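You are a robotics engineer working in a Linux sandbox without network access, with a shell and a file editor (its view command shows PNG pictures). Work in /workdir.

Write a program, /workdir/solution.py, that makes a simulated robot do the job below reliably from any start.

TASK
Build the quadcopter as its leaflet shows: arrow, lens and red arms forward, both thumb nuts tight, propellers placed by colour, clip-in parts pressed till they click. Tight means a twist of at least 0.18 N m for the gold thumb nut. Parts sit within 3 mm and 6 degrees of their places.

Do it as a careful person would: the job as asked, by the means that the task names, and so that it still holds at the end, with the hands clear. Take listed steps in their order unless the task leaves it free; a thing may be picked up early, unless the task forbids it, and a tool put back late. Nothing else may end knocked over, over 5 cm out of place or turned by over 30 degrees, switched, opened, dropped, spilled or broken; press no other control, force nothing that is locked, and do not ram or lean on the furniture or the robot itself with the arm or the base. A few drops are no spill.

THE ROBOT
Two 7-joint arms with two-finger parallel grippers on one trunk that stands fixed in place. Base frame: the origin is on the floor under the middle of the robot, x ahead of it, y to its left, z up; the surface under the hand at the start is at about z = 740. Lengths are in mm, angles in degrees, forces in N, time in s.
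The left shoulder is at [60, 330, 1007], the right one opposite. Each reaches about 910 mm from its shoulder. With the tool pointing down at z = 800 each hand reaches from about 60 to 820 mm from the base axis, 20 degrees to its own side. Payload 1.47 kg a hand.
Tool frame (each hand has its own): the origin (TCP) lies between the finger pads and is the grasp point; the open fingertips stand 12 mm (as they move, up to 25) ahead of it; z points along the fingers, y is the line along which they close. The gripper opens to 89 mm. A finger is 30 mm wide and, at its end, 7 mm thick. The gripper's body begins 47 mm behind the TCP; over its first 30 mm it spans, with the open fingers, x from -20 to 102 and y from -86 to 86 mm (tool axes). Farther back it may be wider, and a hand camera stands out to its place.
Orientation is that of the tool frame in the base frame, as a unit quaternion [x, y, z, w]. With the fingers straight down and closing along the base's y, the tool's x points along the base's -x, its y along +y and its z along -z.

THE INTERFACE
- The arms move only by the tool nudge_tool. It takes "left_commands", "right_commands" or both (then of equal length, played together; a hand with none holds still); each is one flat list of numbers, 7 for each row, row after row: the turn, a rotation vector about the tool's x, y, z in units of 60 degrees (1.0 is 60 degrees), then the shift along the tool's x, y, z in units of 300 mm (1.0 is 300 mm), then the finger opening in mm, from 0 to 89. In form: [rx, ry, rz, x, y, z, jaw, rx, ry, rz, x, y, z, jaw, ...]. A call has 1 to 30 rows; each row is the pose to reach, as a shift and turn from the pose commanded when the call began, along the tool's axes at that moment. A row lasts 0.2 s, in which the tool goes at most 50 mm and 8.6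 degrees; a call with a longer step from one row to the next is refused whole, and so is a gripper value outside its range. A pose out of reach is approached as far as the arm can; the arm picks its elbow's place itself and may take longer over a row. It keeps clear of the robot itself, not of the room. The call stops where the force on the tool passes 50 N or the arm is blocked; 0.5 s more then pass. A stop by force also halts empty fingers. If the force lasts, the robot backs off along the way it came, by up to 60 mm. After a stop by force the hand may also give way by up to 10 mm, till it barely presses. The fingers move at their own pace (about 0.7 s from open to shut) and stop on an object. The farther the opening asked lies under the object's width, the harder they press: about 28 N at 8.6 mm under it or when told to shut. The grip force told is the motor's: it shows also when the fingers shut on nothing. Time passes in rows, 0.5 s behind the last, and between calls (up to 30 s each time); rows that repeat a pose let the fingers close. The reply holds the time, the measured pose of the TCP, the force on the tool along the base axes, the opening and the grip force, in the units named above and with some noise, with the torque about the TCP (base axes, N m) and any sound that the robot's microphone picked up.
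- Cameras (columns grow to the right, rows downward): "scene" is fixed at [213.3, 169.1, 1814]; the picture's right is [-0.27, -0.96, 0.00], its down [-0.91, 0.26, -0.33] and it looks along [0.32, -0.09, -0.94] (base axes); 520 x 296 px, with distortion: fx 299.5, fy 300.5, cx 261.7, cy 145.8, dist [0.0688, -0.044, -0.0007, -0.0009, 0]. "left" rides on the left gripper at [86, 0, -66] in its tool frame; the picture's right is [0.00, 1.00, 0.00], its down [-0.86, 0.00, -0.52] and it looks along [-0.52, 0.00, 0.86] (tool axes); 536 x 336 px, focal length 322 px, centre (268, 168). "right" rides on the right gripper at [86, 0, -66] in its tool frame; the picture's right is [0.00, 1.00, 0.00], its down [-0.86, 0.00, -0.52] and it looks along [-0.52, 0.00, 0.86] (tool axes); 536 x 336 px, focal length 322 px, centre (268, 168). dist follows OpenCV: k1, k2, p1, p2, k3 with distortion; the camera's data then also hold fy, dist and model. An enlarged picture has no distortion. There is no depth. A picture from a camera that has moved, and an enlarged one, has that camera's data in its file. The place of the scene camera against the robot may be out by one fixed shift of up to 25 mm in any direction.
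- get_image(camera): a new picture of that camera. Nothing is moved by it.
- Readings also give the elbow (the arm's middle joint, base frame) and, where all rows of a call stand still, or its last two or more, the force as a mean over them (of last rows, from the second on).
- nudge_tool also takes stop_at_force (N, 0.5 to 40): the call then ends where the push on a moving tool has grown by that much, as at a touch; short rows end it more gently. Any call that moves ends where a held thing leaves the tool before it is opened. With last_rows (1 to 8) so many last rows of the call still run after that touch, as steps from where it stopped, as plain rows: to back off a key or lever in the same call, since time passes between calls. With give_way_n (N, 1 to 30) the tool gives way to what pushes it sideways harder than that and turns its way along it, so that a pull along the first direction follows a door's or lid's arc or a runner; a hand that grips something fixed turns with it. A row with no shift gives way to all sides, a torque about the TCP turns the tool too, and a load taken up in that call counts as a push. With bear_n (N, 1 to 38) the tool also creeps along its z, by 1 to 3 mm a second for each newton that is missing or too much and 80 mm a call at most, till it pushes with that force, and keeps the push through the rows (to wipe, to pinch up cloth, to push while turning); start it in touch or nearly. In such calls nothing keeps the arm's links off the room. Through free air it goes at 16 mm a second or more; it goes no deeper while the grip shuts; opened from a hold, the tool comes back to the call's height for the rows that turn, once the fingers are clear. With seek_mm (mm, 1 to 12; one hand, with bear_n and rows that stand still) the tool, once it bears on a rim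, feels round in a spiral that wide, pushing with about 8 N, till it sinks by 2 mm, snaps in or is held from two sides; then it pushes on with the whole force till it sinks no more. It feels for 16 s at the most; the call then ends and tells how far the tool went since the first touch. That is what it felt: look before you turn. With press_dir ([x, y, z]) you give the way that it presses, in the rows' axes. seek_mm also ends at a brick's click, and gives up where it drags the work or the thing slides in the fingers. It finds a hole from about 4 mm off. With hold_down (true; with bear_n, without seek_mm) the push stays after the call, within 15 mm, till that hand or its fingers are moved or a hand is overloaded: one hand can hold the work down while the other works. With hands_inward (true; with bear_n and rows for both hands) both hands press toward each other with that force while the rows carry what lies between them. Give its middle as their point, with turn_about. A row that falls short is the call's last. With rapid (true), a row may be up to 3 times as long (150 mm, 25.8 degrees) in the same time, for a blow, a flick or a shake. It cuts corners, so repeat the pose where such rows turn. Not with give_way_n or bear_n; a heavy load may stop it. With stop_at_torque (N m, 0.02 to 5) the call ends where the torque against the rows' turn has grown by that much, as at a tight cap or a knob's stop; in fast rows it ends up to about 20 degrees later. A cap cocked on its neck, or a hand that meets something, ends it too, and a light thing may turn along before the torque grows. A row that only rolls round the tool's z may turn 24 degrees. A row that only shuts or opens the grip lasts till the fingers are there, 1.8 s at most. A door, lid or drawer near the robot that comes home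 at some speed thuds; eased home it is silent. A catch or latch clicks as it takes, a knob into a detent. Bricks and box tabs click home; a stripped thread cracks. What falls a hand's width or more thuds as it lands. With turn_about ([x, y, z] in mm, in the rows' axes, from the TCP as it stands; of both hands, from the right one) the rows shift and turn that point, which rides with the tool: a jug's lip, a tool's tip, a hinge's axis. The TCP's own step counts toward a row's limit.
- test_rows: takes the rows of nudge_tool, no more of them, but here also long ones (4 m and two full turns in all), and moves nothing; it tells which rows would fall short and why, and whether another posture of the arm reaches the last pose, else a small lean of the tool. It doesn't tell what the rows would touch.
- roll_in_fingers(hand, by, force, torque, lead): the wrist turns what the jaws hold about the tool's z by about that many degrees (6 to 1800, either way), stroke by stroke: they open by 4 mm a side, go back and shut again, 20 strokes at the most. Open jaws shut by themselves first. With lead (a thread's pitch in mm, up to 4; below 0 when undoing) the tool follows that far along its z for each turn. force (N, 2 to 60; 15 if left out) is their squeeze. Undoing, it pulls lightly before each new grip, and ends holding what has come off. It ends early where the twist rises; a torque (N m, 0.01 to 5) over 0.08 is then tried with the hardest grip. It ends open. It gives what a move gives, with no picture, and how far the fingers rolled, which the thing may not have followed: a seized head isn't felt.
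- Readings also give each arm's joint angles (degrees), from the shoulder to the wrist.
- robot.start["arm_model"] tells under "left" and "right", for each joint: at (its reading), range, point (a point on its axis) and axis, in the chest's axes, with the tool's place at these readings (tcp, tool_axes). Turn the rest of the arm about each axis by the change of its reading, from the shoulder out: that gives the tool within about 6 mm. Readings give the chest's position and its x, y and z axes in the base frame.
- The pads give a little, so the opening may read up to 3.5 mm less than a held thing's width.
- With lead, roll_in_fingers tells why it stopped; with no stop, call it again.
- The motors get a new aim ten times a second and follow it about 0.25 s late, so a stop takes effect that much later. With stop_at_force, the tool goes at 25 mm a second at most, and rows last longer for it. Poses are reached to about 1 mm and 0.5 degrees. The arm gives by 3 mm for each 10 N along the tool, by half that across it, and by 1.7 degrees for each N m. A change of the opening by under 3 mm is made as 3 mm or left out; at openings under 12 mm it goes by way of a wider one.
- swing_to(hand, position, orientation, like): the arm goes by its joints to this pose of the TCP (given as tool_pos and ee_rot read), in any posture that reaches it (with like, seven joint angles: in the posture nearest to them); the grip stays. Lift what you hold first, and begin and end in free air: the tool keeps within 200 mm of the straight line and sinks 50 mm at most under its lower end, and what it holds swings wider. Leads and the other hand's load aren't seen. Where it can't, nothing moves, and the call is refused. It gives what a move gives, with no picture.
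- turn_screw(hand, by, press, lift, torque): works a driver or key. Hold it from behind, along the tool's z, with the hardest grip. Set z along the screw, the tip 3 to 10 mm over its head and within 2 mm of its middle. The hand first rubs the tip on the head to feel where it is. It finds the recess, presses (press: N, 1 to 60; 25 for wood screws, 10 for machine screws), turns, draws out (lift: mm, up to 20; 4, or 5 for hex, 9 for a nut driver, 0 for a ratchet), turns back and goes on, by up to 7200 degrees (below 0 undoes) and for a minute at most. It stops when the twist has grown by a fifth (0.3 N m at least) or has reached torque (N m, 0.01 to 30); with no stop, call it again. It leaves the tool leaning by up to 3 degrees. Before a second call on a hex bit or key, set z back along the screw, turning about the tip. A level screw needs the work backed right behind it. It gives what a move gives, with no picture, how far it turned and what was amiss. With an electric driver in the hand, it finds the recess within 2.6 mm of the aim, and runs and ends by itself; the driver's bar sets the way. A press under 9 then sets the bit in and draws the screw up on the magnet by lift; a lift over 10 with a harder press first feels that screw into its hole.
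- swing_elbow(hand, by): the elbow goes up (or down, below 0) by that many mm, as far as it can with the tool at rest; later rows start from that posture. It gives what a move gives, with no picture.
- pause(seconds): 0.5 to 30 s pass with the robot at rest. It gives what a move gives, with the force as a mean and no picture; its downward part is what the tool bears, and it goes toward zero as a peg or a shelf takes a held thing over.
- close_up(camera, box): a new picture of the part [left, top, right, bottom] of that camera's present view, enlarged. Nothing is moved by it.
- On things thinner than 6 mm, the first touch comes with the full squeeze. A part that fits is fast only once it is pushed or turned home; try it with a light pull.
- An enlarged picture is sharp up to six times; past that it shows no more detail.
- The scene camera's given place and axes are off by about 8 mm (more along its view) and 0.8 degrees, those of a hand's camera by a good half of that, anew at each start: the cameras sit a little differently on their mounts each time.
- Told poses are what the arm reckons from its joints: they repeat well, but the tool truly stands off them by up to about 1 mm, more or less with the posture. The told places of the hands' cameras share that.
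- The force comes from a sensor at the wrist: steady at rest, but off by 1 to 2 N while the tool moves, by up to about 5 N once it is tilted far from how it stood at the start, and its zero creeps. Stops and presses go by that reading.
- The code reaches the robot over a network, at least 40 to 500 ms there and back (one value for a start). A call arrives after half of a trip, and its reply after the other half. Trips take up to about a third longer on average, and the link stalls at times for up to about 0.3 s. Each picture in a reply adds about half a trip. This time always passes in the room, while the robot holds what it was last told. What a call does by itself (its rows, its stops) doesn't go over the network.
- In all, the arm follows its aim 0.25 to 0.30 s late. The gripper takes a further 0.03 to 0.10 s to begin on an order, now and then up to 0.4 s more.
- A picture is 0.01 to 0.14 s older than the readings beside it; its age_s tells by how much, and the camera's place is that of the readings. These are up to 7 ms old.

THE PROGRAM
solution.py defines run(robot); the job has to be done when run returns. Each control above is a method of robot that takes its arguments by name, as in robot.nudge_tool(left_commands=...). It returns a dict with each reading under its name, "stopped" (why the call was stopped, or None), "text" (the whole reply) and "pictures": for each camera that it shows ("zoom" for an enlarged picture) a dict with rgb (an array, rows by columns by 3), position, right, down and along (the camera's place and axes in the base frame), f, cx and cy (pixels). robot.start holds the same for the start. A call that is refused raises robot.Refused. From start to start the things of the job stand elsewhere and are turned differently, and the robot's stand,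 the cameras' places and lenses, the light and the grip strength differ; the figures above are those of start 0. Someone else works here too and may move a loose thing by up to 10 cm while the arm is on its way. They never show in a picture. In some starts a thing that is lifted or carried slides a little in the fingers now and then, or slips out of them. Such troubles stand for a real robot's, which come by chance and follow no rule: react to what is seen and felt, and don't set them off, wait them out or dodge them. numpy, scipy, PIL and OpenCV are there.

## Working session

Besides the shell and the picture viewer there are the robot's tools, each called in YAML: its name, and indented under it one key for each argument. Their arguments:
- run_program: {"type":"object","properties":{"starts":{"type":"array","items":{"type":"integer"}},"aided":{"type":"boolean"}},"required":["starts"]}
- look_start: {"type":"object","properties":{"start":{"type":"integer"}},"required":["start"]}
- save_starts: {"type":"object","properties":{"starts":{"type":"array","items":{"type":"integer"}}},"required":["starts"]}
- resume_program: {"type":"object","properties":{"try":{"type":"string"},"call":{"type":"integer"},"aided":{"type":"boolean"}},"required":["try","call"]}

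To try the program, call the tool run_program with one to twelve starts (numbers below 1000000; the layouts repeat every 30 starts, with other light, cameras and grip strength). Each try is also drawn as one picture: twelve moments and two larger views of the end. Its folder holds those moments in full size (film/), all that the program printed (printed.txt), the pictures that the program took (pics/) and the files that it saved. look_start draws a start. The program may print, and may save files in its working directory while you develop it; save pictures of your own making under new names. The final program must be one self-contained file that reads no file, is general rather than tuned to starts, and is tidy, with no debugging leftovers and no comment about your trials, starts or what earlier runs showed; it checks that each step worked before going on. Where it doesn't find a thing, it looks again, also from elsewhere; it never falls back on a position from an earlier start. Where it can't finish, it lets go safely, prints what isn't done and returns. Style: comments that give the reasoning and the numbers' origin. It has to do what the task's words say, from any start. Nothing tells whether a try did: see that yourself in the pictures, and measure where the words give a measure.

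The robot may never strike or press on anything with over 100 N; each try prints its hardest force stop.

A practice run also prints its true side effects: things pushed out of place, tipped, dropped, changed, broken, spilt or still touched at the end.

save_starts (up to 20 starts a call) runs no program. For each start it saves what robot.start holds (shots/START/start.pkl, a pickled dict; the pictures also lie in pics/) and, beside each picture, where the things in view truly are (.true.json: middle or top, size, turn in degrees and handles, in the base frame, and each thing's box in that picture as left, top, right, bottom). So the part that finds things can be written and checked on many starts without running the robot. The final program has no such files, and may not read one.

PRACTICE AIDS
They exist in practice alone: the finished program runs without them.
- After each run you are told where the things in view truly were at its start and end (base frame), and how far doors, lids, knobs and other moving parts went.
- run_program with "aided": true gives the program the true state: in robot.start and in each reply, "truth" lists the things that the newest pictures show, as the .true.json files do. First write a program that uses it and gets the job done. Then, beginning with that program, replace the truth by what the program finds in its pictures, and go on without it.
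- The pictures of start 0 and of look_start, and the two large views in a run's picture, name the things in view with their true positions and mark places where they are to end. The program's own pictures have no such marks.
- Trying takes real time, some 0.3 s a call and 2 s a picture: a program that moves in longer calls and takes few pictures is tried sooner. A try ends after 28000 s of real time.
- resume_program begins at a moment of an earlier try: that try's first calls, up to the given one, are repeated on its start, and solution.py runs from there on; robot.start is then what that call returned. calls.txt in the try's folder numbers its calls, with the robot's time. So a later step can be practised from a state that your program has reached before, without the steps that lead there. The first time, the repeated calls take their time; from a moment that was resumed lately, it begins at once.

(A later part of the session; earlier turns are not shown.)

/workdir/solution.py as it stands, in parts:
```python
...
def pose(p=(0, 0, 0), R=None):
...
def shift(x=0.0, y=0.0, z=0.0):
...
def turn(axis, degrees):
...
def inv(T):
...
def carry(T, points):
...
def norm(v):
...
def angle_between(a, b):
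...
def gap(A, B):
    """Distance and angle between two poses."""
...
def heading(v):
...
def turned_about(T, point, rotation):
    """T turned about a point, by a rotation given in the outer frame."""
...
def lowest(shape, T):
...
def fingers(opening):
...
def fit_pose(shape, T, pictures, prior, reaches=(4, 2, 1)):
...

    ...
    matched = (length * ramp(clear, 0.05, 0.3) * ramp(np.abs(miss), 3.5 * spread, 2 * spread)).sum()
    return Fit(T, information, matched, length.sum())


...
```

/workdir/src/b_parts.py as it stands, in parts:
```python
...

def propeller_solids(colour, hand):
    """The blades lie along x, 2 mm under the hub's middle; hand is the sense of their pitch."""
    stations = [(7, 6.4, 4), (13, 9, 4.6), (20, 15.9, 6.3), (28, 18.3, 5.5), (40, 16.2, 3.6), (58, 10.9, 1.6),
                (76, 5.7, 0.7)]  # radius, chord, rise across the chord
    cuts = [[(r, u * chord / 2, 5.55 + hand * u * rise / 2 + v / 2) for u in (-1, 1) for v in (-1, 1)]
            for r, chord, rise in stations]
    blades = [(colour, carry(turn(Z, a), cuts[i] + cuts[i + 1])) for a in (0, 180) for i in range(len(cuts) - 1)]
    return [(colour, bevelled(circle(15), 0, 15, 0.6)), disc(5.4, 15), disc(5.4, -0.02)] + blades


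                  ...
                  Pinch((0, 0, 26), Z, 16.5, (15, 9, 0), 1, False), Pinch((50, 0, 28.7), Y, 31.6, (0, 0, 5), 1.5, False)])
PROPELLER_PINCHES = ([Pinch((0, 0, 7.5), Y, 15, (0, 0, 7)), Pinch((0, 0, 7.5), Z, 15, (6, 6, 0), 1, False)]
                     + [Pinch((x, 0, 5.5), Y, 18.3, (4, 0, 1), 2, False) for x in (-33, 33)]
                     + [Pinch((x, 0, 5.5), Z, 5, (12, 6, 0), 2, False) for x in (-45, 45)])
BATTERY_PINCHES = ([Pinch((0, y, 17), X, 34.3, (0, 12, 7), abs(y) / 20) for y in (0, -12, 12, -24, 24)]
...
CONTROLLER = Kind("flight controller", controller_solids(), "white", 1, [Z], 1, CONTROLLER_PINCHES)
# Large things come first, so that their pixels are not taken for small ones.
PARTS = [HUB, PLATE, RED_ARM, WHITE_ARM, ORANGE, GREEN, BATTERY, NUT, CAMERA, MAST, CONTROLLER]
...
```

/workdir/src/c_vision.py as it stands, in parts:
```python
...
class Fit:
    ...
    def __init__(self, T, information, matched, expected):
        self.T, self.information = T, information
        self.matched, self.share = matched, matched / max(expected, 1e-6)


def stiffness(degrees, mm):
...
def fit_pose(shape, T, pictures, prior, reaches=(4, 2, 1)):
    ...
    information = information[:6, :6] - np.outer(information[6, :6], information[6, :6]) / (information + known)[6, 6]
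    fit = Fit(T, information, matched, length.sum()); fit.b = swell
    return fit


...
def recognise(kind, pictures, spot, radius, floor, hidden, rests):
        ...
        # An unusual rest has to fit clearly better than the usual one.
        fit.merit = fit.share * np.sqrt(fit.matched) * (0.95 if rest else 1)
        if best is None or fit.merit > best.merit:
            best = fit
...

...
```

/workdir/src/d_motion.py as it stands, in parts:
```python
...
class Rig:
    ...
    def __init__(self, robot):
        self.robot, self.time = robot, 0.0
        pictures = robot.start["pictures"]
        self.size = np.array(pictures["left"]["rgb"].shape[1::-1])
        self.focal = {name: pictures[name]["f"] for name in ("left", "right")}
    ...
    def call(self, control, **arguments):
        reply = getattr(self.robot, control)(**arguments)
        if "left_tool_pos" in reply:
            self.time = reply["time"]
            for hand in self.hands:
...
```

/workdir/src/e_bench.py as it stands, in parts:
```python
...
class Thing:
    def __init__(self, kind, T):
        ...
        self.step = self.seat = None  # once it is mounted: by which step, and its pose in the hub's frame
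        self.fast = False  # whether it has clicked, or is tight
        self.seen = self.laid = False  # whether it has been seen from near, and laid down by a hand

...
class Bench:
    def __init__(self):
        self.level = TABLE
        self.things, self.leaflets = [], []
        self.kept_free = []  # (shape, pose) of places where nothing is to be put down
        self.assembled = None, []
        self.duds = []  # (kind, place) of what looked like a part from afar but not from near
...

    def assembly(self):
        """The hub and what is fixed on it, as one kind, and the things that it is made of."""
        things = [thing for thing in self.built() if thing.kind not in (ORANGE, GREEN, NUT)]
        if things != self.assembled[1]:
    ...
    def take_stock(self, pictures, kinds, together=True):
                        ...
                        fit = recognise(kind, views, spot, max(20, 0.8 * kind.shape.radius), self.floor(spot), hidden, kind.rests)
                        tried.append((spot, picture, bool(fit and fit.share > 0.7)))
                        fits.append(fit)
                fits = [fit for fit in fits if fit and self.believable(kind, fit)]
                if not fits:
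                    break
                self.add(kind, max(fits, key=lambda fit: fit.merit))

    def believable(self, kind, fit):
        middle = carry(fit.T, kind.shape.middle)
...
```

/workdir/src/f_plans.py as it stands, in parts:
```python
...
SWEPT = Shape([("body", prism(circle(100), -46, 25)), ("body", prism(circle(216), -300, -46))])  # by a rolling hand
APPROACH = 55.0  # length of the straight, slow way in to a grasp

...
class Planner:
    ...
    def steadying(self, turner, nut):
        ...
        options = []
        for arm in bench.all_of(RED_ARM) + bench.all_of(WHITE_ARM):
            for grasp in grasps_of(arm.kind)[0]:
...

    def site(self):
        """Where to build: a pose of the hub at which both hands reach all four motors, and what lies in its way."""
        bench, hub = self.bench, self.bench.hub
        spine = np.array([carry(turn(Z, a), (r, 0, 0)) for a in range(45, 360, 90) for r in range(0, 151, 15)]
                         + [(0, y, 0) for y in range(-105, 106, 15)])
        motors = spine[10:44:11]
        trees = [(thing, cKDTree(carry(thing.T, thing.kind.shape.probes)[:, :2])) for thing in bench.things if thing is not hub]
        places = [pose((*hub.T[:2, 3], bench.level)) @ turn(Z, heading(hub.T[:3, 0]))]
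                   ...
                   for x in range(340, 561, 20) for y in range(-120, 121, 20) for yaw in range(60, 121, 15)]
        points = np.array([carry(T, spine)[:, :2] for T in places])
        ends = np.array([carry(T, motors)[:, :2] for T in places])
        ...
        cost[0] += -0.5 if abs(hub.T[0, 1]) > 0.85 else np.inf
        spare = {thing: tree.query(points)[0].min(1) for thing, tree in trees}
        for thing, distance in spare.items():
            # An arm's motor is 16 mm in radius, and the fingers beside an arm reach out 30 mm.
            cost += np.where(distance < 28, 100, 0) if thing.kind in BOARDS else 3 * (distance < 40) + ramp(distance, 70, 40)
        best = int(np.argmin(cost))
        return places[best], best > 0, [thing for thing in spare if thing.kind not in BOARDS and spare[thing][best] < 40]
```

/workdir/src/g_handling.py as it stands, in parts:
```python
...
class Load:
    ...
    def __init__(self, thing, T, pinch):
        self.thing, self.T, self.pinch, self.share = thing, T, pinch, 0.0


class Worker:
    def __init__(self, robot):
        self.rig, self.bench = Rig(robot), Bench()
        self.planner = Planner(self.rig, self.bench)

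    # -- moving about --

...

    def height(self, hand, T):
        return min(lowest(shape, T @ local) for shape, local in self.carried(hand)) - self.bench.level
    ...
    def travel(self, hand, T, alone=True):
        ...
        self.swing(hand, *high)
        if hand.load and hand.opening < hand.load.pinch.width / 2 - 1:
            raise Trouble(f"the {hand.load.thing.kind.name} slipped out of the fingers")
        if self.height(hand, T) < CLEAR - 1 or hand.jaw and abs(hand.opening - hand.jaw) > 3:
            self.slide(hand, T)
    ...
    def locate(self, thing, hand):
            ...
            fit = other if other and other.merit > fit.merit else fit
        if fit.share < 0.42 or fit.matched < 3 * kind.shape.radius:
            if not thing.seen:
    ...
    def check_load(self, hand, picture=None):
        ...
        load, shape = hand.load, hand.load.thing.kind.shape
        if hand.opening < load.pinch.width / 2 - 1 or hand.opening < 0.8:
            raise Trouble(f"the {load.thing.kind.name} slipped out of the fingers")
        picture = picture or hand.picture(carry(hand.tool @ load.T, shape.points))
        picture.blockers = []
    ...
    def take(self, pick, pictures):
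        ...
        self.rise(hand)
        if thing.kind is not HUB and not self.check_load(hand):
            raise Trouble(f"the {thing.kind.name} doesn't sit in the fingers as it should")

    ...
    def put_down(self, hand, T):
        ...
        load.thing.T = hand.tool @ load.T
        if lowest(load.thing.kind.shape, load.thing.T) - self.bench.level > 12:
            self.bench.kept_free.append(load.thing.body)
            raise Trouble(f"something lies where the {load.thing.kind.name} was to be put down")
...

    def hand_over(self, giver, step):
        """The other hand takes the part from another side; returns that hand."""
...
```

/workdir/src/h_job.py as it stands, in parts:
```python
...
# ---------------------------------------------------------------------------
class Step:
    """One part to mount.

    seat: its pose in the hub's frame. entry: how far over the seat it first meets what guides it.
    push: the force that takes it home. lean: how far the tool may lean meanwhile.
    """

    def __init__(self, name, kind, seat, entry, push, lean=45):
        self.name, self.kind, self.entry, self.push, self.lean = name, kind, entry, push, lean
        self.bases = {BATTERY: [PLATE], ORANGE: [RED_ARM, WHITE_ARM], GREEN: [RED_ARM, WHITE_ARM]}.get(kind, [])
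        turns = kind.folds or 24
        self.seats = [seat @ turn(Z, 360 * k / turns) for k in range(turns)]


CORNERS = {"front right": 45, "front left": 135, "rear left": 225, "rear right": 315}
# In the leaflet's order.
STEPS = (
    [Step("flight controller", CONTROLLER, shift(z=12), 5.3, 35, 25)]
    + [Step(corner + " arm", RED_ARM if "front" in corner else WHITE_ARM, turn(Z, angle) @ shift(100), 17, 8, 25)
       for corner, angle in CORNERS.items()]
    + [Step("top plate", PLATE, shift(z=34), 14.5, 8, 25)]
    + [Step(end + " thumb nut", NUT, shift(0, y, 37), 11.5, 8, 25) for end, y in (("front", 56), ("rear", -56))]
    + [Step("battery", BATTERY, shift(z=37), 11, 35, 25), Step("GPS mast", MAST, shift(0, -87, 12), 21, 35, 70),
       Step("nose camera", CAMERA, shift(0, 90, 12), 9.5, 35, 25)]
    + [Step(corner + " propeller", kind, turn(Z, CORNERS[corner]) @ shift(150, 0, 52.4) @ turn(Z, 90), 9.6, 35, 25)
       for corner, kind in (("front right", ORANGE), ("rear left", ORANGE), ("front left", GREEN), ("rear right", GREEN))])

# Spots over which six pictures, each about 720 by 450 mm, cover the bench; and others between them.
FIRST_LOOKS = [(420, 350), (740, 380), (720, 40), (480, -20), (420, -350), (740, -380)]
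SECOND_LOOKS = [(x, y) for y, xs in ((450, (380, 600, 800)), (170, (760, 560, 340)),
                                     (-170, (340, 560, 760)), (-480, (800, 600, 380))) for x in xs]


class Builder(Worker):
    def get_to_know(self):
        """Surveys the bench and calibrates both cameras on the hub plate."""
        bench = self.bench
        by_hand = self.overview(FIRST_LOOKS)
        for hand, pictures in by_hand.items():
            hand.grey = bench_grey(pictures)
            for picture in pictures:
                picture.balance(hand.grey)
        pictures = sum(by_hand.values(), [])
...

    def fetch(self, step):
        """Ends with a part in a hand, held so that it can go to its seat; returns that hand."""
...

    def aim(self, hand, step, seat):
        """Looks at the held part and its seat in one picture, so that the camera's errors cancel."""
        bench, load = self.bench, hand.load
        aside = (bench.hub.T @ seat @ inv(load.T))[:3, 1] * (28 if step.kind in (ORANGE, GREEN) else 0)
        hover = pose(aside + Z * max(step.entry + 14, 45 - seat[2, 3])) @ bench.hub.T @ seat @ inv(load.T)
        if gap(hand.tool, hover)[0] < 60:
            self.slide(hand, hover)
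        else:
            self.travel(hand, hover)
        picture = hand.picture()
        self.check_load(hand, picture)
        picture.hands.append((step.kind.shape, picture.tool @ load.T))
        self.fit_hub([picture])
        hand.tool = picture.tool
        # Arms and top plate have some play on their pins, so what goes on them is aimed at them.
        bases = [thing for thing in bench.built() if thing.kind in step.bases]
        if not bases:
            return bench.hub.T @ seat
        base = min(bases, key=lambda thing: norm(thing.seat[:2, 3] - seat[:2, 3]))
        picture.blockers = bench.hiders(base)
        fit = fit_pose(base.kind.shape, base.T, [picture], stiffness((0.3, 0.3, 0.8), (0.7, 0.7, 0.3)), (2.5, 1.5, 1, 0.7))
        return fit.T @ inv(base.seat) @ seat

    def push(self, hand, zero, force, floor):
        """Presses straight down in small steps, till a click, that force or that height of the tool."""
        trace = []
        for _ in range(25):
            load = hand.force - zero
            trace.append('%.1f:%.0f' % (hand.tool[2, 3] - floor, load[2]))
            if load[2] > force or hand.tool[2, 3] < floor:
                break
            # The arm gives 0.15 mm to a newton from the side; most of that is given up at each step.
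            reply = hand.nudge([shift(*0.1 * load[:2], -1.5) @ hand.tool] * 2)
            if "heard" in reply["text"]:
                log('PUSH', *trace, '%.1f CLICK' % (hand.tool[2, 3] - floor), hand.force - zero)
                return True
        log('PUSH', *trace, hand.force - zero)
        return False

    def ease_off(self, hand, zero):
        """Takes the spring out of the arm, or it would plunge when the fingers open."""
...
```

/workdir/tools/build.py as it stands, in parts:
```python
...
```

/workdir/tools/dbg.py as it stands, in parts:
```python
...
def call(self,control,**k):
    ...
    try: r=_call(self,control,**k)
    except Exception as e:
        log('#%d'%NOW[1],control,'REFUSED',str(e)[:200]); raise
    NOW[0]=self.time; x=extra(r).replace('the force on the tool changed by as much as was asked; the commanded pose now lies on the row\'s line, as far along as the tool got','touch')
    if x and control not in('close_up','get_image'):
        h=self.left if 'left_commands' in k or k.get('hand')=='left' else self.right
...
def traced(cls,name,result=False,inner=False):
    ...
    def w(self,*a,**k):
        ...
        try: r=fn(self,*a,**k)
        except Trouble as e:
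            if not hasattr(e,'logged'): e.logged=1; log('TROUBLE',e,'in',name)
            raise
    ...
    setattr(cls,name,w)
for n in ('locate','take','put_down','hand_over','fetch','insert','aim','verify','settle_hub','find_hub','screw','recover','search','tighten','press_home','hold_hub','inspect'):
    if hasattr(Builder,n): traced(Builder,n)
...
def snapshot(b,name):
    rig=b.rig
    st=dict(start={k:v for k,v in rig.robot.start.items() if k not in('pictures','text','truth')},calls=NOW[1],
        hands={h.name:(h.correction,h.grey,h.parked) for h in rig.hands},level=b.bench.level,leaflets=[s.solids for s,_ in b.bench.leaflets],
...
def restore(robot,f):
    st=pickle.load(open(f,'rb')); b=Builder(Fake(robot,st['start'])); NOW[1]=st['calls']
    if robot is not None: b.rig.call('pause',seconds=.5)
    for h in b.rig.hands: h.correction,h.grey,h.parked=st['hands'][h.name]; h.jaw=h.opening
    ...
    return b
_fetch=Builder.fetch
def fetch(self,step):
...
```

```bash
cd /workdir && python3 - <<'EOF'
f='src/b_parts.py'; t=open(f).read()
t=t.replace("(r, u * chord / 2, 5.55 + hand","(r, u * chord / 2, BLADE_LEVEL + hand")
t=t.replace("[(7, 6.4, 4), (13, 9, 4.6), (20, 15.9, 6.3), (28, 18.3, 5.5), (40, 16.2, 3.6), (58, 10.9, 1.6),\n                (76, 5.7, 0.7)]","[(7, 6.6, 4), (13, 9.2, 4.6), (20, 16.1, 6.3), (28, 18.5, 5.5), (40, 16.4, 3.6), (58, 11.1, 1.6),\n                (76, 5.9, 0.7)]")
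t=t.replace("bevelled(circle(15), 0, 15, 0.6)), disc(5.4, 15), disc(5.4, -0.02)]","bevelled(circle(15.6), 0, 14.5, 0.3)), disc(5.2, 14.5), disc(5.2, -0.02)]")
t=t.replace('''def propeller_solids(colour, hand):
    """The blades lie along x, 2 mm under the hub's middle; hand is the sense of their pitch."""''','''BLADE_LEVEL = 5.25  # 2 mm under the middle of a propeller's hub, which alone tells its top from its underside


def propeller_solids(colour, hand):
    """The blades lie along x; hand is the sense of their pitch."""''')
t=t.replace("[Pinch((0, 0, 7.5), Y, 15, (0, 0, 7)), Pinch((0, 0, 7.5), Z, 15, (6, 6, 0), 1, False)]","[Pinch((0, 0, 7.3), Y, 15.6, (0, 0, 7)), Pinch((0, 0, 7.3), Z, 14.5, (6, 6, 0), 1, False)]")
t=t.replace("Pinch((x, 0, 5.5), Y, 18.3,","Pinch((x, 0, BLADE_LEVEL), Y, 18.5,").replace("Pinch((x, 0, 5.5), Z, 5,","Pinch((x, 0, BLADE_LEVEL), Z, 5,")
t=t.replace("# Large things come first","PROPELLERS, ARMS = [ORANGE, GREEN], [RED_ARM, WHITE_ARM]\n# Large things come first")
open(f,'w').write(t)

f='src/c_vision.py'; t=open(f).read()
t=t.replace("    fit = Fit(T, information, matched, length.sum()); fit.b = swell\n    return fit\n","    return Fit(T, information, matched, length.sum())\n")
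t=t.replace("        self.matched, self.share = matched, matched / max(expected, 1e-6)\n","        self.matched, self.share = matched, matched / max(expected, 1e-6)\n        self.merit = self.share * np.sqrt(matched)\n")
t=t.replace("        fit.merit = fit.share * np.sqrt(fit.matched) * (0.95 if rest else 1)","        fit.merit *= 0.95 if rest else 1")
open(f,'w').write(t)

f='src/d_motion.py'; t=open(f).read()
t=t.replace("        self.robot, self.time = robot, 0.0\n","        self.robot, self.time = robot, 0.0\n        self.clicks = 0  # how many clips hold: one snaps as it takes, and pops if it comes out again\n")
t=t.replace('''        if "left_tool_pos" in reply:
''','''        for line in reply["text"].splitlines():
            if line.startswith("heard"):
                self.clicks += line.count("snap") - line.count("pop")
        if "left_tool_pos" in reply:
''')
open(f,'w').write(t)

f='src/e_bench.py'; t=open(f).read()
t=t.replace("if thing.kind not in (ORANGE, GREEN, NUT)]","if thing.kind not in PROPELLERS + [NUT]]")
t=t.replace("        self.fast = False  # whether it has clicked, or is tight\n","        self.fast = False  # whether it is known to be home: clicked, tight, or down on its seat\n        self.rolled = 0.0  # degrees by which a nut has been turned\n")
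t=t.replace('''                        tried.append((spot, picture, bool(fit and fit.share > 0.7)))
''','''                        tried.append((spot, picture, bool(fit and fit.share > 0.7)))
                        # The two boards differ by no more than 10 mm in width.
                        if fit and kind in BOARDS and any(fit_pose(other.shape, fit.T, views, stiffness(1, 5), (7, 4, 2, 1)).merit
                                                          > fit.merit for other in BOARDS if other is not kind):
                            continue
''')
t=t.replace('''    def believable(self, kind, fit):''','''    def missing(self):
        return [kind for kind in PARTS if len(self.all_of(kind)) < kind.count]

    def fit_built(self, pictures, mm):
        """Fits all that is built as one. It stands flat on the bench: only its place and heading are open."""
        kind, things = self.assembly()
        for picture in pictures:
            picture.blockers = self.hiders(*things)
        T = pose((*self.hub.T[:2, 3], self.level)) @ turn(Z, heading(self.hub.T[:3, 0]))
        fit = fit_pose(kind.shape, T, pictures, stiffness((0.25, 0.25, mm), (mm, mm, 0.8)), (2 * mm, mm, 1, 0.7))
        if fit.share > 0.35:
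            self.move_hub(fit.T)
        return fit.share > 0.35

    def refresh(self, pictures):
        """Forgets the loose things that no longer lie as they did, and finds the hub if that has moved."""
        def showing(thing):
            near = sorted(pictures, key=lambda picture: norm(picture.project(thing.middle)[0] - picture.centre))
            return [picture for picture in near[:3] if picture.shows(picture.project(thing.middle)[0], 5)]

        views = showing(self.hub)
        if views and not self.fit_built(views, 3):
            views[0].blockers, kind = [], self.assembly()[0]
            fit = recognise(kind, views[:1], self.hub.middle, 130, self.level, cover(views[0], views[0].hands, 10), [Z])
            if fit and fit.share > 0.35:
                self.move_hub(fit.T)
                self.fit_built(showing(self.hub), 3)
        for thing in [thing for kind in PARTS[1:] for thing in self.loose(kind)]:
            views = showing(thing)
            for picture in views:
                picture.blockers = self.hiders(thing)
            if views and fit_pose(thing.kind.shape, thing.T, views, stiffness(3, 2), (3, 2, 1)).share < 0.45:
                self.things.remove(thing)

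    def believable(self, kind, fit):''')
open(f,'w').write(t)

f='src/f_plans.py'; t=open(f).read()
t=t.replace("for arm in bench.all_of(RED_ARM) + bench.all_of(WHITE_ARM):","for arm in (thing for thing in bench.built() if thing.kind in ARMS):")
t=t.replace('''    def site(self):
        """Where to build: a pose of the hub at which both hands reach all four motors, and what lies in its way."""
        bench, hub = self.bench, self.bench.hub
        spine = np.array([carry(turn(Z, a), (r, 0, 0)) for a in range(45, 360, 90) for r in range(0, 151, 15)]
                         + [(0, y, 0) for y in range(-105, 106, 15)])
        motors = spine[10:44:11]
''','''    def fingertip(self, thing):
        """A hand and its pose for pressing on the middle of a mounted part with shut fingers, or None."""
        top = carry(thing.T, (*PRESS_AT.get(thing.kind, (0, 0)), PRESS_LEVEL.get(thing.kind, thing.kind.shape.high[2])))
        for hand in sorted(self.rig.hands, key=lambda hand: hand.parked):
            for roll in (0, 30, -30, 60, -60, 90, -90):
                T = tool_at(top + Z * tip_reach(0), heading(top - hand.shoulder) + roll)
                if self.bench.room(whole_hand(0), T, thing, enough=2) > 1 and self.reaches(hand, T, whole_hand(0)):
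                    return hand, T
        return None

    def in_the_way(self, site):
        """The loose parts that lie where the quadcopter or the fingers beside it will be."""
        spine = cKDTree(carry(site, SPINE)[:, :2])
        return [thing for kind in PARTS[1:] for thing in self.bench.loose(kind)
                if spine.query(carry(thing.T, kind.shape.probes)[:, :2])[0].min() < 38]

    def site(self):
        """Where to build: a pose of the hub at which both hands reach all four motors; None if it may stay."""
        bench, hub = self.bench, self.bench.hub
        motors = SPINE[norm(SPINE) > 149]
''')
t=t.replace("carry(T, spine)[:, :2] for T in places","carry(T, SPINE)[:, :2] for T in places")
t=t.replace('''        spare = {thing: tree.query(points)[0].min(1) for thing, tree in trees}
        for thing, distance in spare.items():
''','''        for thing, tree in trees:
            distance = tree.query(points)[0].min(1)
''')
t=t.replace('''        return places[best], best > 0, [thing for thing in spare if thing.kind not in BOARDS and spare[thing][best] < 40]''','''        return places[best] if best else None''')
t=t.replace("APPROACH = 55.0",'''# The middle lines of the finished quadcopter, in the hub's frame.
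SPINE = np.array([carry(turn(Z, a), (r, 0, 0)) for a in range(45, 360, 90) for r in range(0, 151, 15)]
                 + [(0, y, 0) for y in range(-105, 106, 15)])
# Where a fingertip presses, if not on the middle of the top: an arm between its holes, the plate inside its frame.
PRESS_AT = dict.fromkeys(ARMS, (-52, 0))
PRESS_LEVEL = {RED_ARM: 34, WHITE_ARM: 34, PLATE: 3}
APPROACH = 55.0''')
open(f,'w').write(t)

f='src/g_handling.py'; t=open(f).read()
t=t.replace("        self.thing, self.T, self.pinch, self.share = thing, T, pinch, 0.0\n","        self.thing, self.T, self.pinch = thing, T, pinch\n        self.share = 0.0  # how well it fitted in the last picture\n        self.balked = False  # whether it has once touched down too early\n")
t=t.replace("        fit.merit = fit.share * np.sqrt(fit.matched)\n        if fit.share < 0.65 or len(kind.rests) > 1 and kind not in (RED_ARM, WHITE_ARM):","        if fit.share < 0.65 or len(kind.rests) > 1 and kind not in ARMS:")
t=t.replace('''        if fit.share < 0.42 or fit.matched < 3''','''        if kind in PROPELLERS:
            over = turned_about(np.eye(4), Z * BLADE_LEVEL, turn(X, 180))
            twins = [fit_pose(kind.shape, T, pictures, stiffness(6, 5), (2, 1.5, 1)) for T in (fit.T, fit.T @ over)]
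            fit = max(twins, key=lambda twin: twin.merit)
        if fit.share < 0.42 or fit.matched < 3''')
t=t.replace('''        if hand.load and hand.opening < hand.load.pinch.width / 2 - 1:
            raise Trouble(f"the {hand.load.thing.kind.name} slipped out of the fingers")
''','''        self.mind_load(hand)
''')
t=t.replace('''        if hand.opening < load.pinch.width / 2 - 1 or hand.opening < 0.8:
            raise Trouble(f"the {load.thing.kind.name} slipped out of the fingers")
''','''        self.mind_load(hand)
''')
t=t.replace('''    def height(self, hand, T):''','''    def mind_load(self, hand):
        load = hand.load
        if load and hand.opening < max(0.8, load.pinch.width / 2 - 1):
            hand.load = None
            raise Trouble(f"the {load.thing.kind.name} slipped out of the fingers")

    def height(self, hand, T):''')
t=t.replace('''        if lowest(load.thing.kind.shape, load.thing.T) - self.bench.level > 12:
''','''        self.mind_load(hand)
        if lowest(load.thing.kind.shape, load.thing.T) - self.bench.level > 12 and not load.balked:
            load.balked = True
''')
t=t.replace('''        if thing.kind is not HUB and not self.check_load(hand):
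            raise Trouble(f"the {thing.kind.name} doesn't sit in the fingers as it should")''','''        if not self.check_load(hand):
            raise Trouble(f"the {thing.kind.name} doesn't sit in the fingers as it should")''')
open(f,'w').write(t)

f='src/h_job.py'; t=open(f).read()
head=t[:t.index('class Step:')]
t=head+'''class Step:
    """One part to mount.

    seat: its pose in the hub's frame. entry: how far over the seat it first meets what guides it.
    clips: whether it clicks. lean: how far the tool may lean meanwhile.
    """

    def __init__(self, name, kind, seat, entry, clips, lean=25):
        self.name, self.kind, self.entry, self.clips, self.lean = name, kind, entry, clips, lean
        # Push fits take up to 30 N. The other parts slide on, and a nut takes its thread, at 5 N or so.
        self.push = 35 if clips else 9
        # Arms and top plate have some play on their pins, so what goes on them is aimed at them.
        self.bases = ARMS if kind in PROPELLERS else [PLATE] if kind is BATTERY else []
        turns = kind.folds or 24
        self.seats = [seat @ turn(Z, 360 * k / turns) for k in range(turns)]


CORNERS = {"front right": 45, "front left": 135, "rear left": 225, "rear right": 315}
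# In the leaflet's order. The propellers lie across their arms, where the fingers have most room.
STEPS = (
    [Step("flight controller", CONTROLLER, shift(z=12), 5.3, True)]
    + [Step(corner + " arm", RED_ARM if "front" in corner else WHITE_ARM, turn(Z, angle) @ shift(100), 17, False)
       for corner, angle in CORNERS.items()]
    + [Step("top plate", PLATE, shift(z=34), 14.5, False)]
    + [Step(end + " thumb nut", NUT, shift(0, y, 37), 11.5, False) for end, y in (("front", 56), ("rear", -56))]
    + [Step("battery", BATTERY, shift(z=37), 11, True), Step("GPS mast", MAST, shift(0, -87, 12), 21, True, 70),
       Step("nose camera", CAMERA, shift(0, 90, 12), 9.5, True)]
    + [Step(corner + " propeller", kind, turn(Z, CORNERS[corner]) @ shift(150, 0, 52.4) @ turn(Z, 90), 9.6, True)
       for corner, kind in (("front right", ORANGE), ("rear left", ORANGE), ("front left", GREEN), ("rear right", GREEN))])

THREAD, LEAD = 4.8, 0.8  # a nut takes its thread this far over its seat, and goes down this much a turn
TIGHT = 0.28  # N m: the 0.18 asked for, and twice the error of the wrist's reading
TRIES = 6
# Where a part is tried when it stands on the rim of its seat, in mm toward the camera and
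# sideways. A seat catches a part from about 1.2 mm off, and depth is what a picture tells worst.
GROPES = [(0, 0), (1.5, 0), (-1.5, 0), (0, 1.5), (0, -1.5), (3, 0), (-3, 0)]
# Spots over which six pictures, each about 720 by 450 mm, cover the bench; and others between them.
FIRST_LOOKS = [(420, 350), (740, 380), (720, 40), (480, -20), (420, -350), (740, -380)]
SECOND_LOOKS = [(x, y) for y, xs in ((450, (380, 600, 800)), (170, (760, 560, 340)),
                                     (-170, (340, 560, 760)), (-480, (800, 600, 380))) for x in xs]


class Builder(Worker):
    # -- getting ready --

    def get_to_know(self):
        """Surveys the bench and calibrates both cameras on the hub plate."""
        bench, self.bench.things = self.bench, []
        by_hand = self.overview(FIRST_LOOKS)
        for hand, pictures in by_hand.items():
            hand.grey = bench_grey(pictures)
            for picture in pictures:
                picture.balance(hand.grey)
        pictures = sum(by_hand.values(), [])
        bench.find_leaflets(pictures)
        bench.take_stock(pictures, [HUB], together=False)
        if not bench.all_of(HUB):
            bench.take_stock(sum(self.overview(SECOND_LOOKS, 330).values(), []), [HUB], together=False)
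        if not bench.all_of(HUB):
            raise Trouble("the hub plate is nowhere to be seen")
        levels = []
        for hand in (self.rig.right, self.rig.left):
            views = self.views(hand, bench.hub, [(330, -110, 22), (210, -50, 30), (230, 10, 12), (420, 60, 15), (220, 120, 30)])
            hand.correction, T, count, _ = calibrate(views, HUB.shape, bench.hub.T)
            if count < 3:
                raise Trouble("the hub plate didn't show clearly enough")
            bench.move_hub(T)
            levels.append(T[2, 3])
            for picture in by_hand[hand]:
                picture.camera = picture.told @ hand.correction
        bench.level = np.mean(levels)
        bench.find_leaflets(pictures)
        bench.take_stock(pictures, BOARDS + PARTS)
        if bench.missing():
            bench.take_stock(sum(self.overview(SECOND_LOOKS, 330).values(), []), BOARDS + PARTS)
        self.ready = True

    def look_again(self):
        """A new survey; where something is missing then, another from nearer and from other places."""
        for spots, distance in ((FIRST_LOOKS, 430), (SECOND_LOOKS, 330)):
            pictures = sum(self.overview(spots, distance).values(), [])
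            self.bench.refresh(pictures)
            self.bench.take_stock(pictures, PARTS)
            if not self.bench.missing():
                return

    def clear(self, site, *but):
        """Moves the loose parts, but for these kinds, out of the way of a quadcopter built there."""
        self.bench.kept_free = [(step.kind.shape, site @ step.seats[0]) for step in STEPS] + [(HUB.shape, site)]
        for thing in self.planner.in_the_way(site):
            if thing.kind not in but:
                pictures = self.locate(thing, self.nearest_hand(thing.middle))
                pick = self.planner.relay(thing, None, thing.kind.rests)
                if pick:
                    self.take(pick, pictures)
                    self.lay_aside(pick.hand)

    def settle_hub(self):
        """Draws the hub plate to where both hands reach all of the finished quadcopter."""
        planner, hub = self.planner, self.bench.hub
        site = planner.site()
        if site is None:
            return
        self.clear(site)
        for pick in itertools.islice(planner.picks(hub, self.rig.hands), 40):
            goals = sorted((site, site @ turn(Z, 180)), key=lambda T: abs(pick.hand.roll(T @ pick.grasp.T)))
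            goals = [T for T in goals if planner.can_set(pick.hand, T @ pick.grasp.T, pick.grasp.pinch.width, hub)]
            if goals:
                self.take(pick, [])
                self.put_down(pick.hand, goals[0])
                return self.find_hub(self.views(pick.hand, hub, [(260, 0, 18)]), 4)
        raise Trouble("the hub plate can't be taken")

    def find_hub(self, pictures, mm=2.0):
        if not self.bench.fit_built(pictures, mm):
            raise Trouble("the quadcopter isn't where it was")

    # -- one part --

''' + t[t.index('    def fetch(self, step):'):t.index('    def aim(self')] + '''    def aim(self, hand, step, seat):
        """Looks at the held part and its seat in one picture, so that the camera's errors cancel."""
        bench, load = self.bench, hand.load
        over = bench.hub.T @ seat @ inv(load.T)
        # Right over its motor, a propeller and the fingers would hide the shaft.
        hover = pose(over[:3, 1] * 28 * (step.kind in PROPELLERS) + Z * max(step.entry + 14, 45 - seat[2, 3])) @ over
        if gap(hand.tool, hover)[0] < 60:
            hand.follow([shift(z=max(0, hover[2, 3] - hand.tool[2, 3])) @ hand.tool, hover], mm=15)
        else:
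            self.travel(hand, hover)
        picture = hand.picture()
        if not self.check_load(hand, picture) or self.seat_of(hand, step) is None:
            raise Trouble(f"the {step.kind.name} has shifted in the fingers")
        picture.hands.append((step.kind.shape, picture.tool @ load.T))
        self.find_hub([picture])
        hand.tool = picture.tool
        bases = [thing for thing in bench.built() if thing.kind in step.bases]
        if not bases:
            return bench.hub.T @ seat
        base = min(bases, key=lambda thing: norm(thing.seat[:2, 3] - seat[:2, 3]))
        picture.blockers = bench.hiders(base)
        fit = fit_pose(base.kind.shape, base.T, [picture], stiffness((0.3, 0.3, 0.8), (0.7, 0.7, 0.3)), (2.5, 1.5, 1, 0.7))
        return fit.T @ inv(base.seat) @ seat

    def push(self, hand, home, force, rim=np.inf):
        """Lowers the tool from free air and presses, till a click, that force or 5 mm under the height home.

        More than rim over home it presses lightly only. Returns how far over home it got.
        """
        zero, clicks, trace = hand.force, self.rig.clicks, []
        for _ in range(40):
            load, height = hand.force - zero, hand.tool[2, 3] - home
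            trace.append('%.1f:%.0f' % (height, load[2]))
            if self.rig.clicks > clicks or height < -4.5 or load[2] > (min(force, 11) if height > rim else force):
                break
            if load[2] < 1.2 and height > 1:
                hand.follow([shift(z=-height - 3) @ hand.tool], mm=3, stop_at_force=3)
            else:
                # The arm gives 0.15 mm to a newton from the side; most of that is given up at each step.
                hand.nudge([shift(*0.1 * load[:2], -1.5) @ hand.tool] * 2)
        log('PUSH', *trace, 'CLICK' * (self.rig.clicks - clicks), load)
        # The spring is taken out of the arm, all but 4 N, or it would plunge when the fingers open.
        hand.nudge([shift(*0.1 * load[:2], 0.28 * max(0, load[2] - 4)) @ hand.tool] * 2)
        return height

    def insert(self, hand, step):
        """Takes the held part to its seat and presses it on."""
        load, clicks = hand.load, self.rig.clicks
        seat = self.seat_of(hand, step)
        # Heights are known to within 2 mm, so a part that gets this low is surely in its guide.
        rim = max(step.entry - 3, 4)
        for ahead, aside in GROPES:
            goal = self.aim(hand, step, seat) @ inv(load.T)
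            goal = pose(carry(turn(Z, yaw_of(goal)), (ahead, aside, 0))) @ goal
            hand.follow([shift(z=step.entry + 12) @ goal, shift(z=step.entry + 5) @ goal], mm=8, stop_at_force=5)
            if gap(hand.tool, shift(z=step.entry + 5) @ goal)[0] > 3:
                raise Trouble(f"something is in the way of the {step.name}")
            height = self.push(hand, goal[2, 3], step.push, rim)
            self.mind_load(hand)
            if height < rim:
                break
        else:
            raise Trouble(f"the {step.name} didn't go onto its seat")
        thing = load.thing
        thing.T, thing.step, thing.seat = self.bench.hub.T @ seat, step, seat
        self.bench.things.append(thing)
        self.let_go(hand, load.pinch.width)
        thing.fast = self.rig.clicks > clicks if step.clips else abs(height) < 2.5 and step.kind is not NUT
        self.rise(hand)
        return thing

    def verify(self, thing):
        """Makes sure by sight that a part stands over its seat; if it doesn't, it counts as loose again."""
        hand, bench = min(self.rig.hands, key=lambda hand: hand.parked), self.bench
        T = shift(z=THREAD * (thing.kind is NUT and not thing.rolled))
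        for second in (False, True):
            pictures = self.views(hand, thing, [(230, -45, 25), (230, 45, 35)], 90) if second else [self.picture_of(hand, None)]
            if bench.fit_built(pictures, 2):
                for picture in pictures:
                    picture.blockers = bench.hiders(thing)
                fit = fit_pose(thing.kind.shape, T @ thing.T, pictures, stiffness(2, 1.5), (3, 2, 1, 0.7))
                off = inv(T @ thing.T) @ fit.T
                if fit.share > 0.4 and norm(off[:2, 3]) < 3 and angle_between(off[:3, 2], Z) < 6:
                    return
        self.find_hub(pictures)
        thing.T = fit.T
        thing.step, thing.seat, thing.fast = None, None, False
        raise Trouble(f"the {thing.kind.name} doesn't stand in its place")

    def press_on(self, thing, force):
        """Presses on a mounted part with shut fingers; returns how far over its seat it stands."""
        plan = self.planner.fingertip(thing)
        if plan is None:
            raise Trouble(f"no fingertip gets at the {thing.step.name}")
        hand, T = plan
        hand.jaw = 0.0
        self.travel(hand, shift(z=45) @ T)
        was = self.bench.hub.T
        self.find_hub([self.picture_of(hand, None)])
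        T = self.bench.hub.T @ inv(was) @ T
        self.slide(hand, shift(z=thing.step.entry + 5) @ T, slow=True)
        height = self.push(hand, T[2, 3], force)
        self.rise(hand)
        return height

    def tighten(self, nut):
        """One hand holds the quadcopter by a far arm, or it would turn along; the other runs the nut down."""
        for turner in sorted(self.rig.hands, key=lambda hand: hand.parked):
            plan = self.planner.steadying(turner, nut)
            if plan:
                break
        else:
            raise Trouble("the hands have no room to turn the nut and hold the quadcopter")
        over, pick = plan
        turner.jaw = NUT.shape.high[0] * 2 + 12
        self.travel(turner, shift(z=35) @ over)
        self.grip(pick, [], alone=False)
        left = max(0, THREAD - nut.rolled / 360 * LEAD)
        picture = self.picture_of(turner, carry(nut.T, NUT.shape.points), nut)
        fit = fit_pose(NUT.shape, shift(z=left) @ nut.T, [picture], stiffness(0.5, (1.5, 1.5, 0.3)), (3, 2, 1, 0.7))
        if fit.share < 0.35:
            raise Trouble("the thumb nut isn't on its stud")
        over = shift(*(fit.T - nut.T)[:2, 3]) @ over
        self.slide(turner, shift(z=left) @ over, slow=True)
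        for _ in range(5):
            # The fingers follow the nut down, but no farther than its seat.
            lead = LEAD * np.clip((turner.tool[2, 3] - over[2, 3]) / 2, 0.05, 1)
            reply = self.rig.call("roll_in_fingers", hand=turner.name, by=1800, force=15, torque=TIGHT, lead=float(lead))
            nut.rolled += abs(reply["fingers rolled"])
            log('ROLL', rel(over, turner.tool), reply[turner.name + '_torque'], reply['stopped'], pick.hand.force)
            if reply["stopped"]:
                break
        self.let_go(turner, 28)
        self.let_go(pick.hand, pick.grasp.pinch.width)
        self.rise(turner)
        self.park(pick.hand)
        if "torque asked" not in (reply["stopped"] or ""):
            raise Trouble("the thumb nut didn't come tight")
        # A twist that rises after far too few turns may be a jam.
        if nut.rolled < 0.6 * 360 * THREAD / LEAD and self.press_on(nut, 4) > 2.5:
            raise Trouble("the thumb nut is stuck over its seat")
        nut.fast = True

    def mount(self, step):
        thing = self.bench.mounted(step)
        if thing is None:
            self.clear(self.bench.hub.T, step.kind)
            thing = self.insert(self.fetch(step), step)
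        if not (step.clips and thing.fast):
            self.verify(thing)
        if step.kind is NUT:
            self.tighten(thing)
        elif not thing.fast:
            clicks = self.rig.clicks
            height = self.press_on(thing, step.push)
            thing.fast = self.rig.clicks > clicks if step.clips else abs(height) < 2.5
            if not thing.fast:
                raise Trouble(f"the {step.name} doesn't go home")

    def inspect(self):
        """Every clip that was heard to take has to hold still."""
        clipped = [thing for thing in self.bench.built() if thing.step and thing.step.clips]
        for thing in reversed(clipped):
            if self.rig.clicks < len(clipped) and thing.kind is not CONTROLLER:
                self.verify(thing)
                self.press_on(thing, thing.step.push)

    # -- when something goes wrong --

    def empty_hands(self):
        for hand in self.rig.hands:
            load = hand.load
            if load and load.thing in self.bench.things:
                self.let_go(hand, load.pinch.width)
        for hand in self.rig.hands:
            self.rise(hand)
        for hand in self.rig.hands:
            if hand.load:
                self.lay_aside(hand)

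    def persist(self, action, *arguments):
        """Tries an action again and again, each time with empty hands and after a fresh look."""
        for attempt in range(TRIES):
            try:
                if attempt:
                    self.empty_hands()
                    if self.ready:
                        self.look_again()
                action(*arguments)
                return True
            except Exception as trouble:  # also a refused call, or a fit that has nothing to go by
                print(f"Trouble: {trouble}.")
        return False

    def undone(self):
        return [step for step in STEPS if not getattr(self.bench.mounted(step), "fast", False)]

    def build(self):
        going = self.persist(self.get_to_know) and self.persist(self.settle_hub)
        return self.go_on(going)

    def go_on(self, going=True):
        # The last check may find a part gone from its seat; there is a second round for that.
        for _ in range(2):
            going = going and all(self.persist(self.mount, step) for step in self.undone())
            going = going and self.persist(self.inspect)
        self.ready = False
        self.persist(self.stand_back)
        return self.undone()

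    def stand_back(self):
        self.empty_hands()
        for hand in self.rig.hands:
            self.park(hand)


def run(robot):
    undone = Builder(robot).build()
    print("Not done: " + ", ".join(step.name for step in undone) + "." if undone else "The quadcopter is built.")
'''
open(f,'w').write(t)
f='src/e_bench.py'; t=open(f).read()
t=t.replace('''    def assembly(self):''','''    def mounted(self, step):
        return next((thing for thing in self.things if thing.step is step), None)

    def assembly(self):''')
t=t.replace('''        for picture in pictures:
            pixels = np.dstack''','''        self.leaflets = []
        for picture in pictures:
            pixels = np.dstack''')
open(f,'w').write(t)
f='src/g_handling.py'; t=open(f).read()
t=t.replace("        self.planner = Planner(self.rig, self.bench)\n","        self.planner = Planner(self.rig, self.bench)\n        self.ready = False  # whether the cameras are calibrated and the bench is surveyed\n")
open(f,'w').write(t)

f='tools/dbg.py'; t=open(f).read()
t=t.replace("'settle_hub','find_hub','screw','recover','search','tighten','press_home','hold_hub','inspect')","'settle_hub','look_again','tighten','press_on','empty_hands','mount','get_to_know')").replace("'fetch','insert','aim','verify',","'insert',")
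t=t.replace("""        except Trouble as e:
            if not hasattr(e,'logged'): e.logged=1; log('TROUBLE',e,'in',name)""","""        except Exception as e:
            if not hasattr(e,'logged'): e.logged=1; log('TROUBLE',e,'in',name, '' if isinstance(e,Trouble) else traceback.format_exc())""")
t=t[:t.index('_fetch=Builder.fetch')]+'''_mount=Builder.mount
def mount(self,step):
    snapshot(self,'s%02d_%d'%(STEPS.index(step),NOW[1])); return _mount(self,step)
Builder.mount=mount
_settle=Builder.settle_hub
def settle(self):
    snapshot(self,'s_hub_%d'%NOW[1]); return _settle(self)
Builder.settle_hub=settle
_again=Builder.look_again
def again(self):
    snapshot(self,'s_look_%d'%NOW[1]); return _again(self)
Builder.look_again=again
def print(*a,**k):
    if k.get('file'): return __builtins__['print'](*a,**k) if isinstance(__builtins__,dict) else __builtins__.print(*a,**k)
    sys.stdout.write('%.0f '%NOW[0]+' '.join(map(str,a))+'\\n')
'''
t=t.replace("calls=NOW[1],","calls=NOW[1],clicks=rig.clicks,").replace("NOW[1]=st['calls']\n","NOW[1]=st['calls']; b.rig.clicks=st.get('clicks',0); b.ready=True\n")
t=t.replace("    if x and control not in('close_up','get_image'):","    if x and not x.endswith('touch') and control not in('close_up','get_image'):")
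open(f,'w').write(t)
EOF
python3 tools/build.py tools/dbg.py; grep -n "fingers rolled" -r runs/015_start24/* -l; python3 -m pyflakes solution.py 2>&1 | head; sed -n '/def fetch/,/def aim/p' src/h_job.py | head -5
```

```text
2232 lines
runs/015_start24/log.txt
python3.13: No module named pyflakes
    def fetch(self, step):
        """Ends with a part in a hand, held so that it can go to its seat; returns that hand."""
        bench, planner, kind = self.bench, self.planner, step.kind
        for _ in range(5):
            if not bench.loose(kind):
```

```bash
cd /workdir && python3 - <<'EOF'
f='src/h_job.py'; t=open(f).read()
t=t.replace('abs(reply["fingers rolled"])','abs(reply.get("fingers rolled", 0))').replace("pick.hand.force)\n","pick.hand.force, nut.rolled)\n")
open(f,'w').write(t)
f='src/e_bench.py'; t=open(f).read()
t=t.replace("        views = showing(self.hub)\n        if views and","        views = self.all_of(HUB) and showing(self.hub)\n        if views and")
open(f,'w').write(t)
f='src/g_handling.py'; t=open(f).read()
old=t[t.index("        load = hand.load\n        T = self.planner.rest_for"):t.index("    def hand_over")]
new='''        load, tool = hand.load, inv(hand.load.T)
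        # If the part can't be laid in any of its rests, it is set down as it hangs from the fingers.
        for rests in (load.thing.kind.rests, [-tool[:3, 2]]):
            T = self.planner.rest_for(hand, load.thing, tool, load.pinch.width, rests, step)
            if T is not None:
                return self.put_down(hand, T)
        raise Trouble(f"there is no place to put the {load.thing.kind.name} down")

'''
t=t.replace(old,new); open(f,'w').write(t)
EOF
python3 tools/build.py tools/dbg.py
cat > tools/lint.py <<'EOF'
# crude check for undefined global names
import symtable,builtins,sys
src=open(sys.argv[1] if len(sys.argv)>1 else '/workdir/solution.py').read(); top=symtable.symtable(src,'s','exec')
known={s.get_name() for s in top.get_symbols() if s.is_assigned() or s.is_imported() or s.is_namespace()}|set(dir(builtins))
used=set()
def walk(t):
    for s in t.get_symbols():
        if s.is_referenced() and (s.is_global() or t is top):
            used.add(s.get_name())
            if s.get_name() not in known: print('undefined',s.get_name(),'in',t.get_name())
    for c in t.get_children(): walk(c)
walk(top); print('unused',sorted(n for n in known-used-set(dir(builtins))))
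EOF
python3 tools/lint.py
```

```text
2234 lines
undefined __builtins__ in print
unused ['PICS', 'blend', 'os', 'restore', 'run']
```

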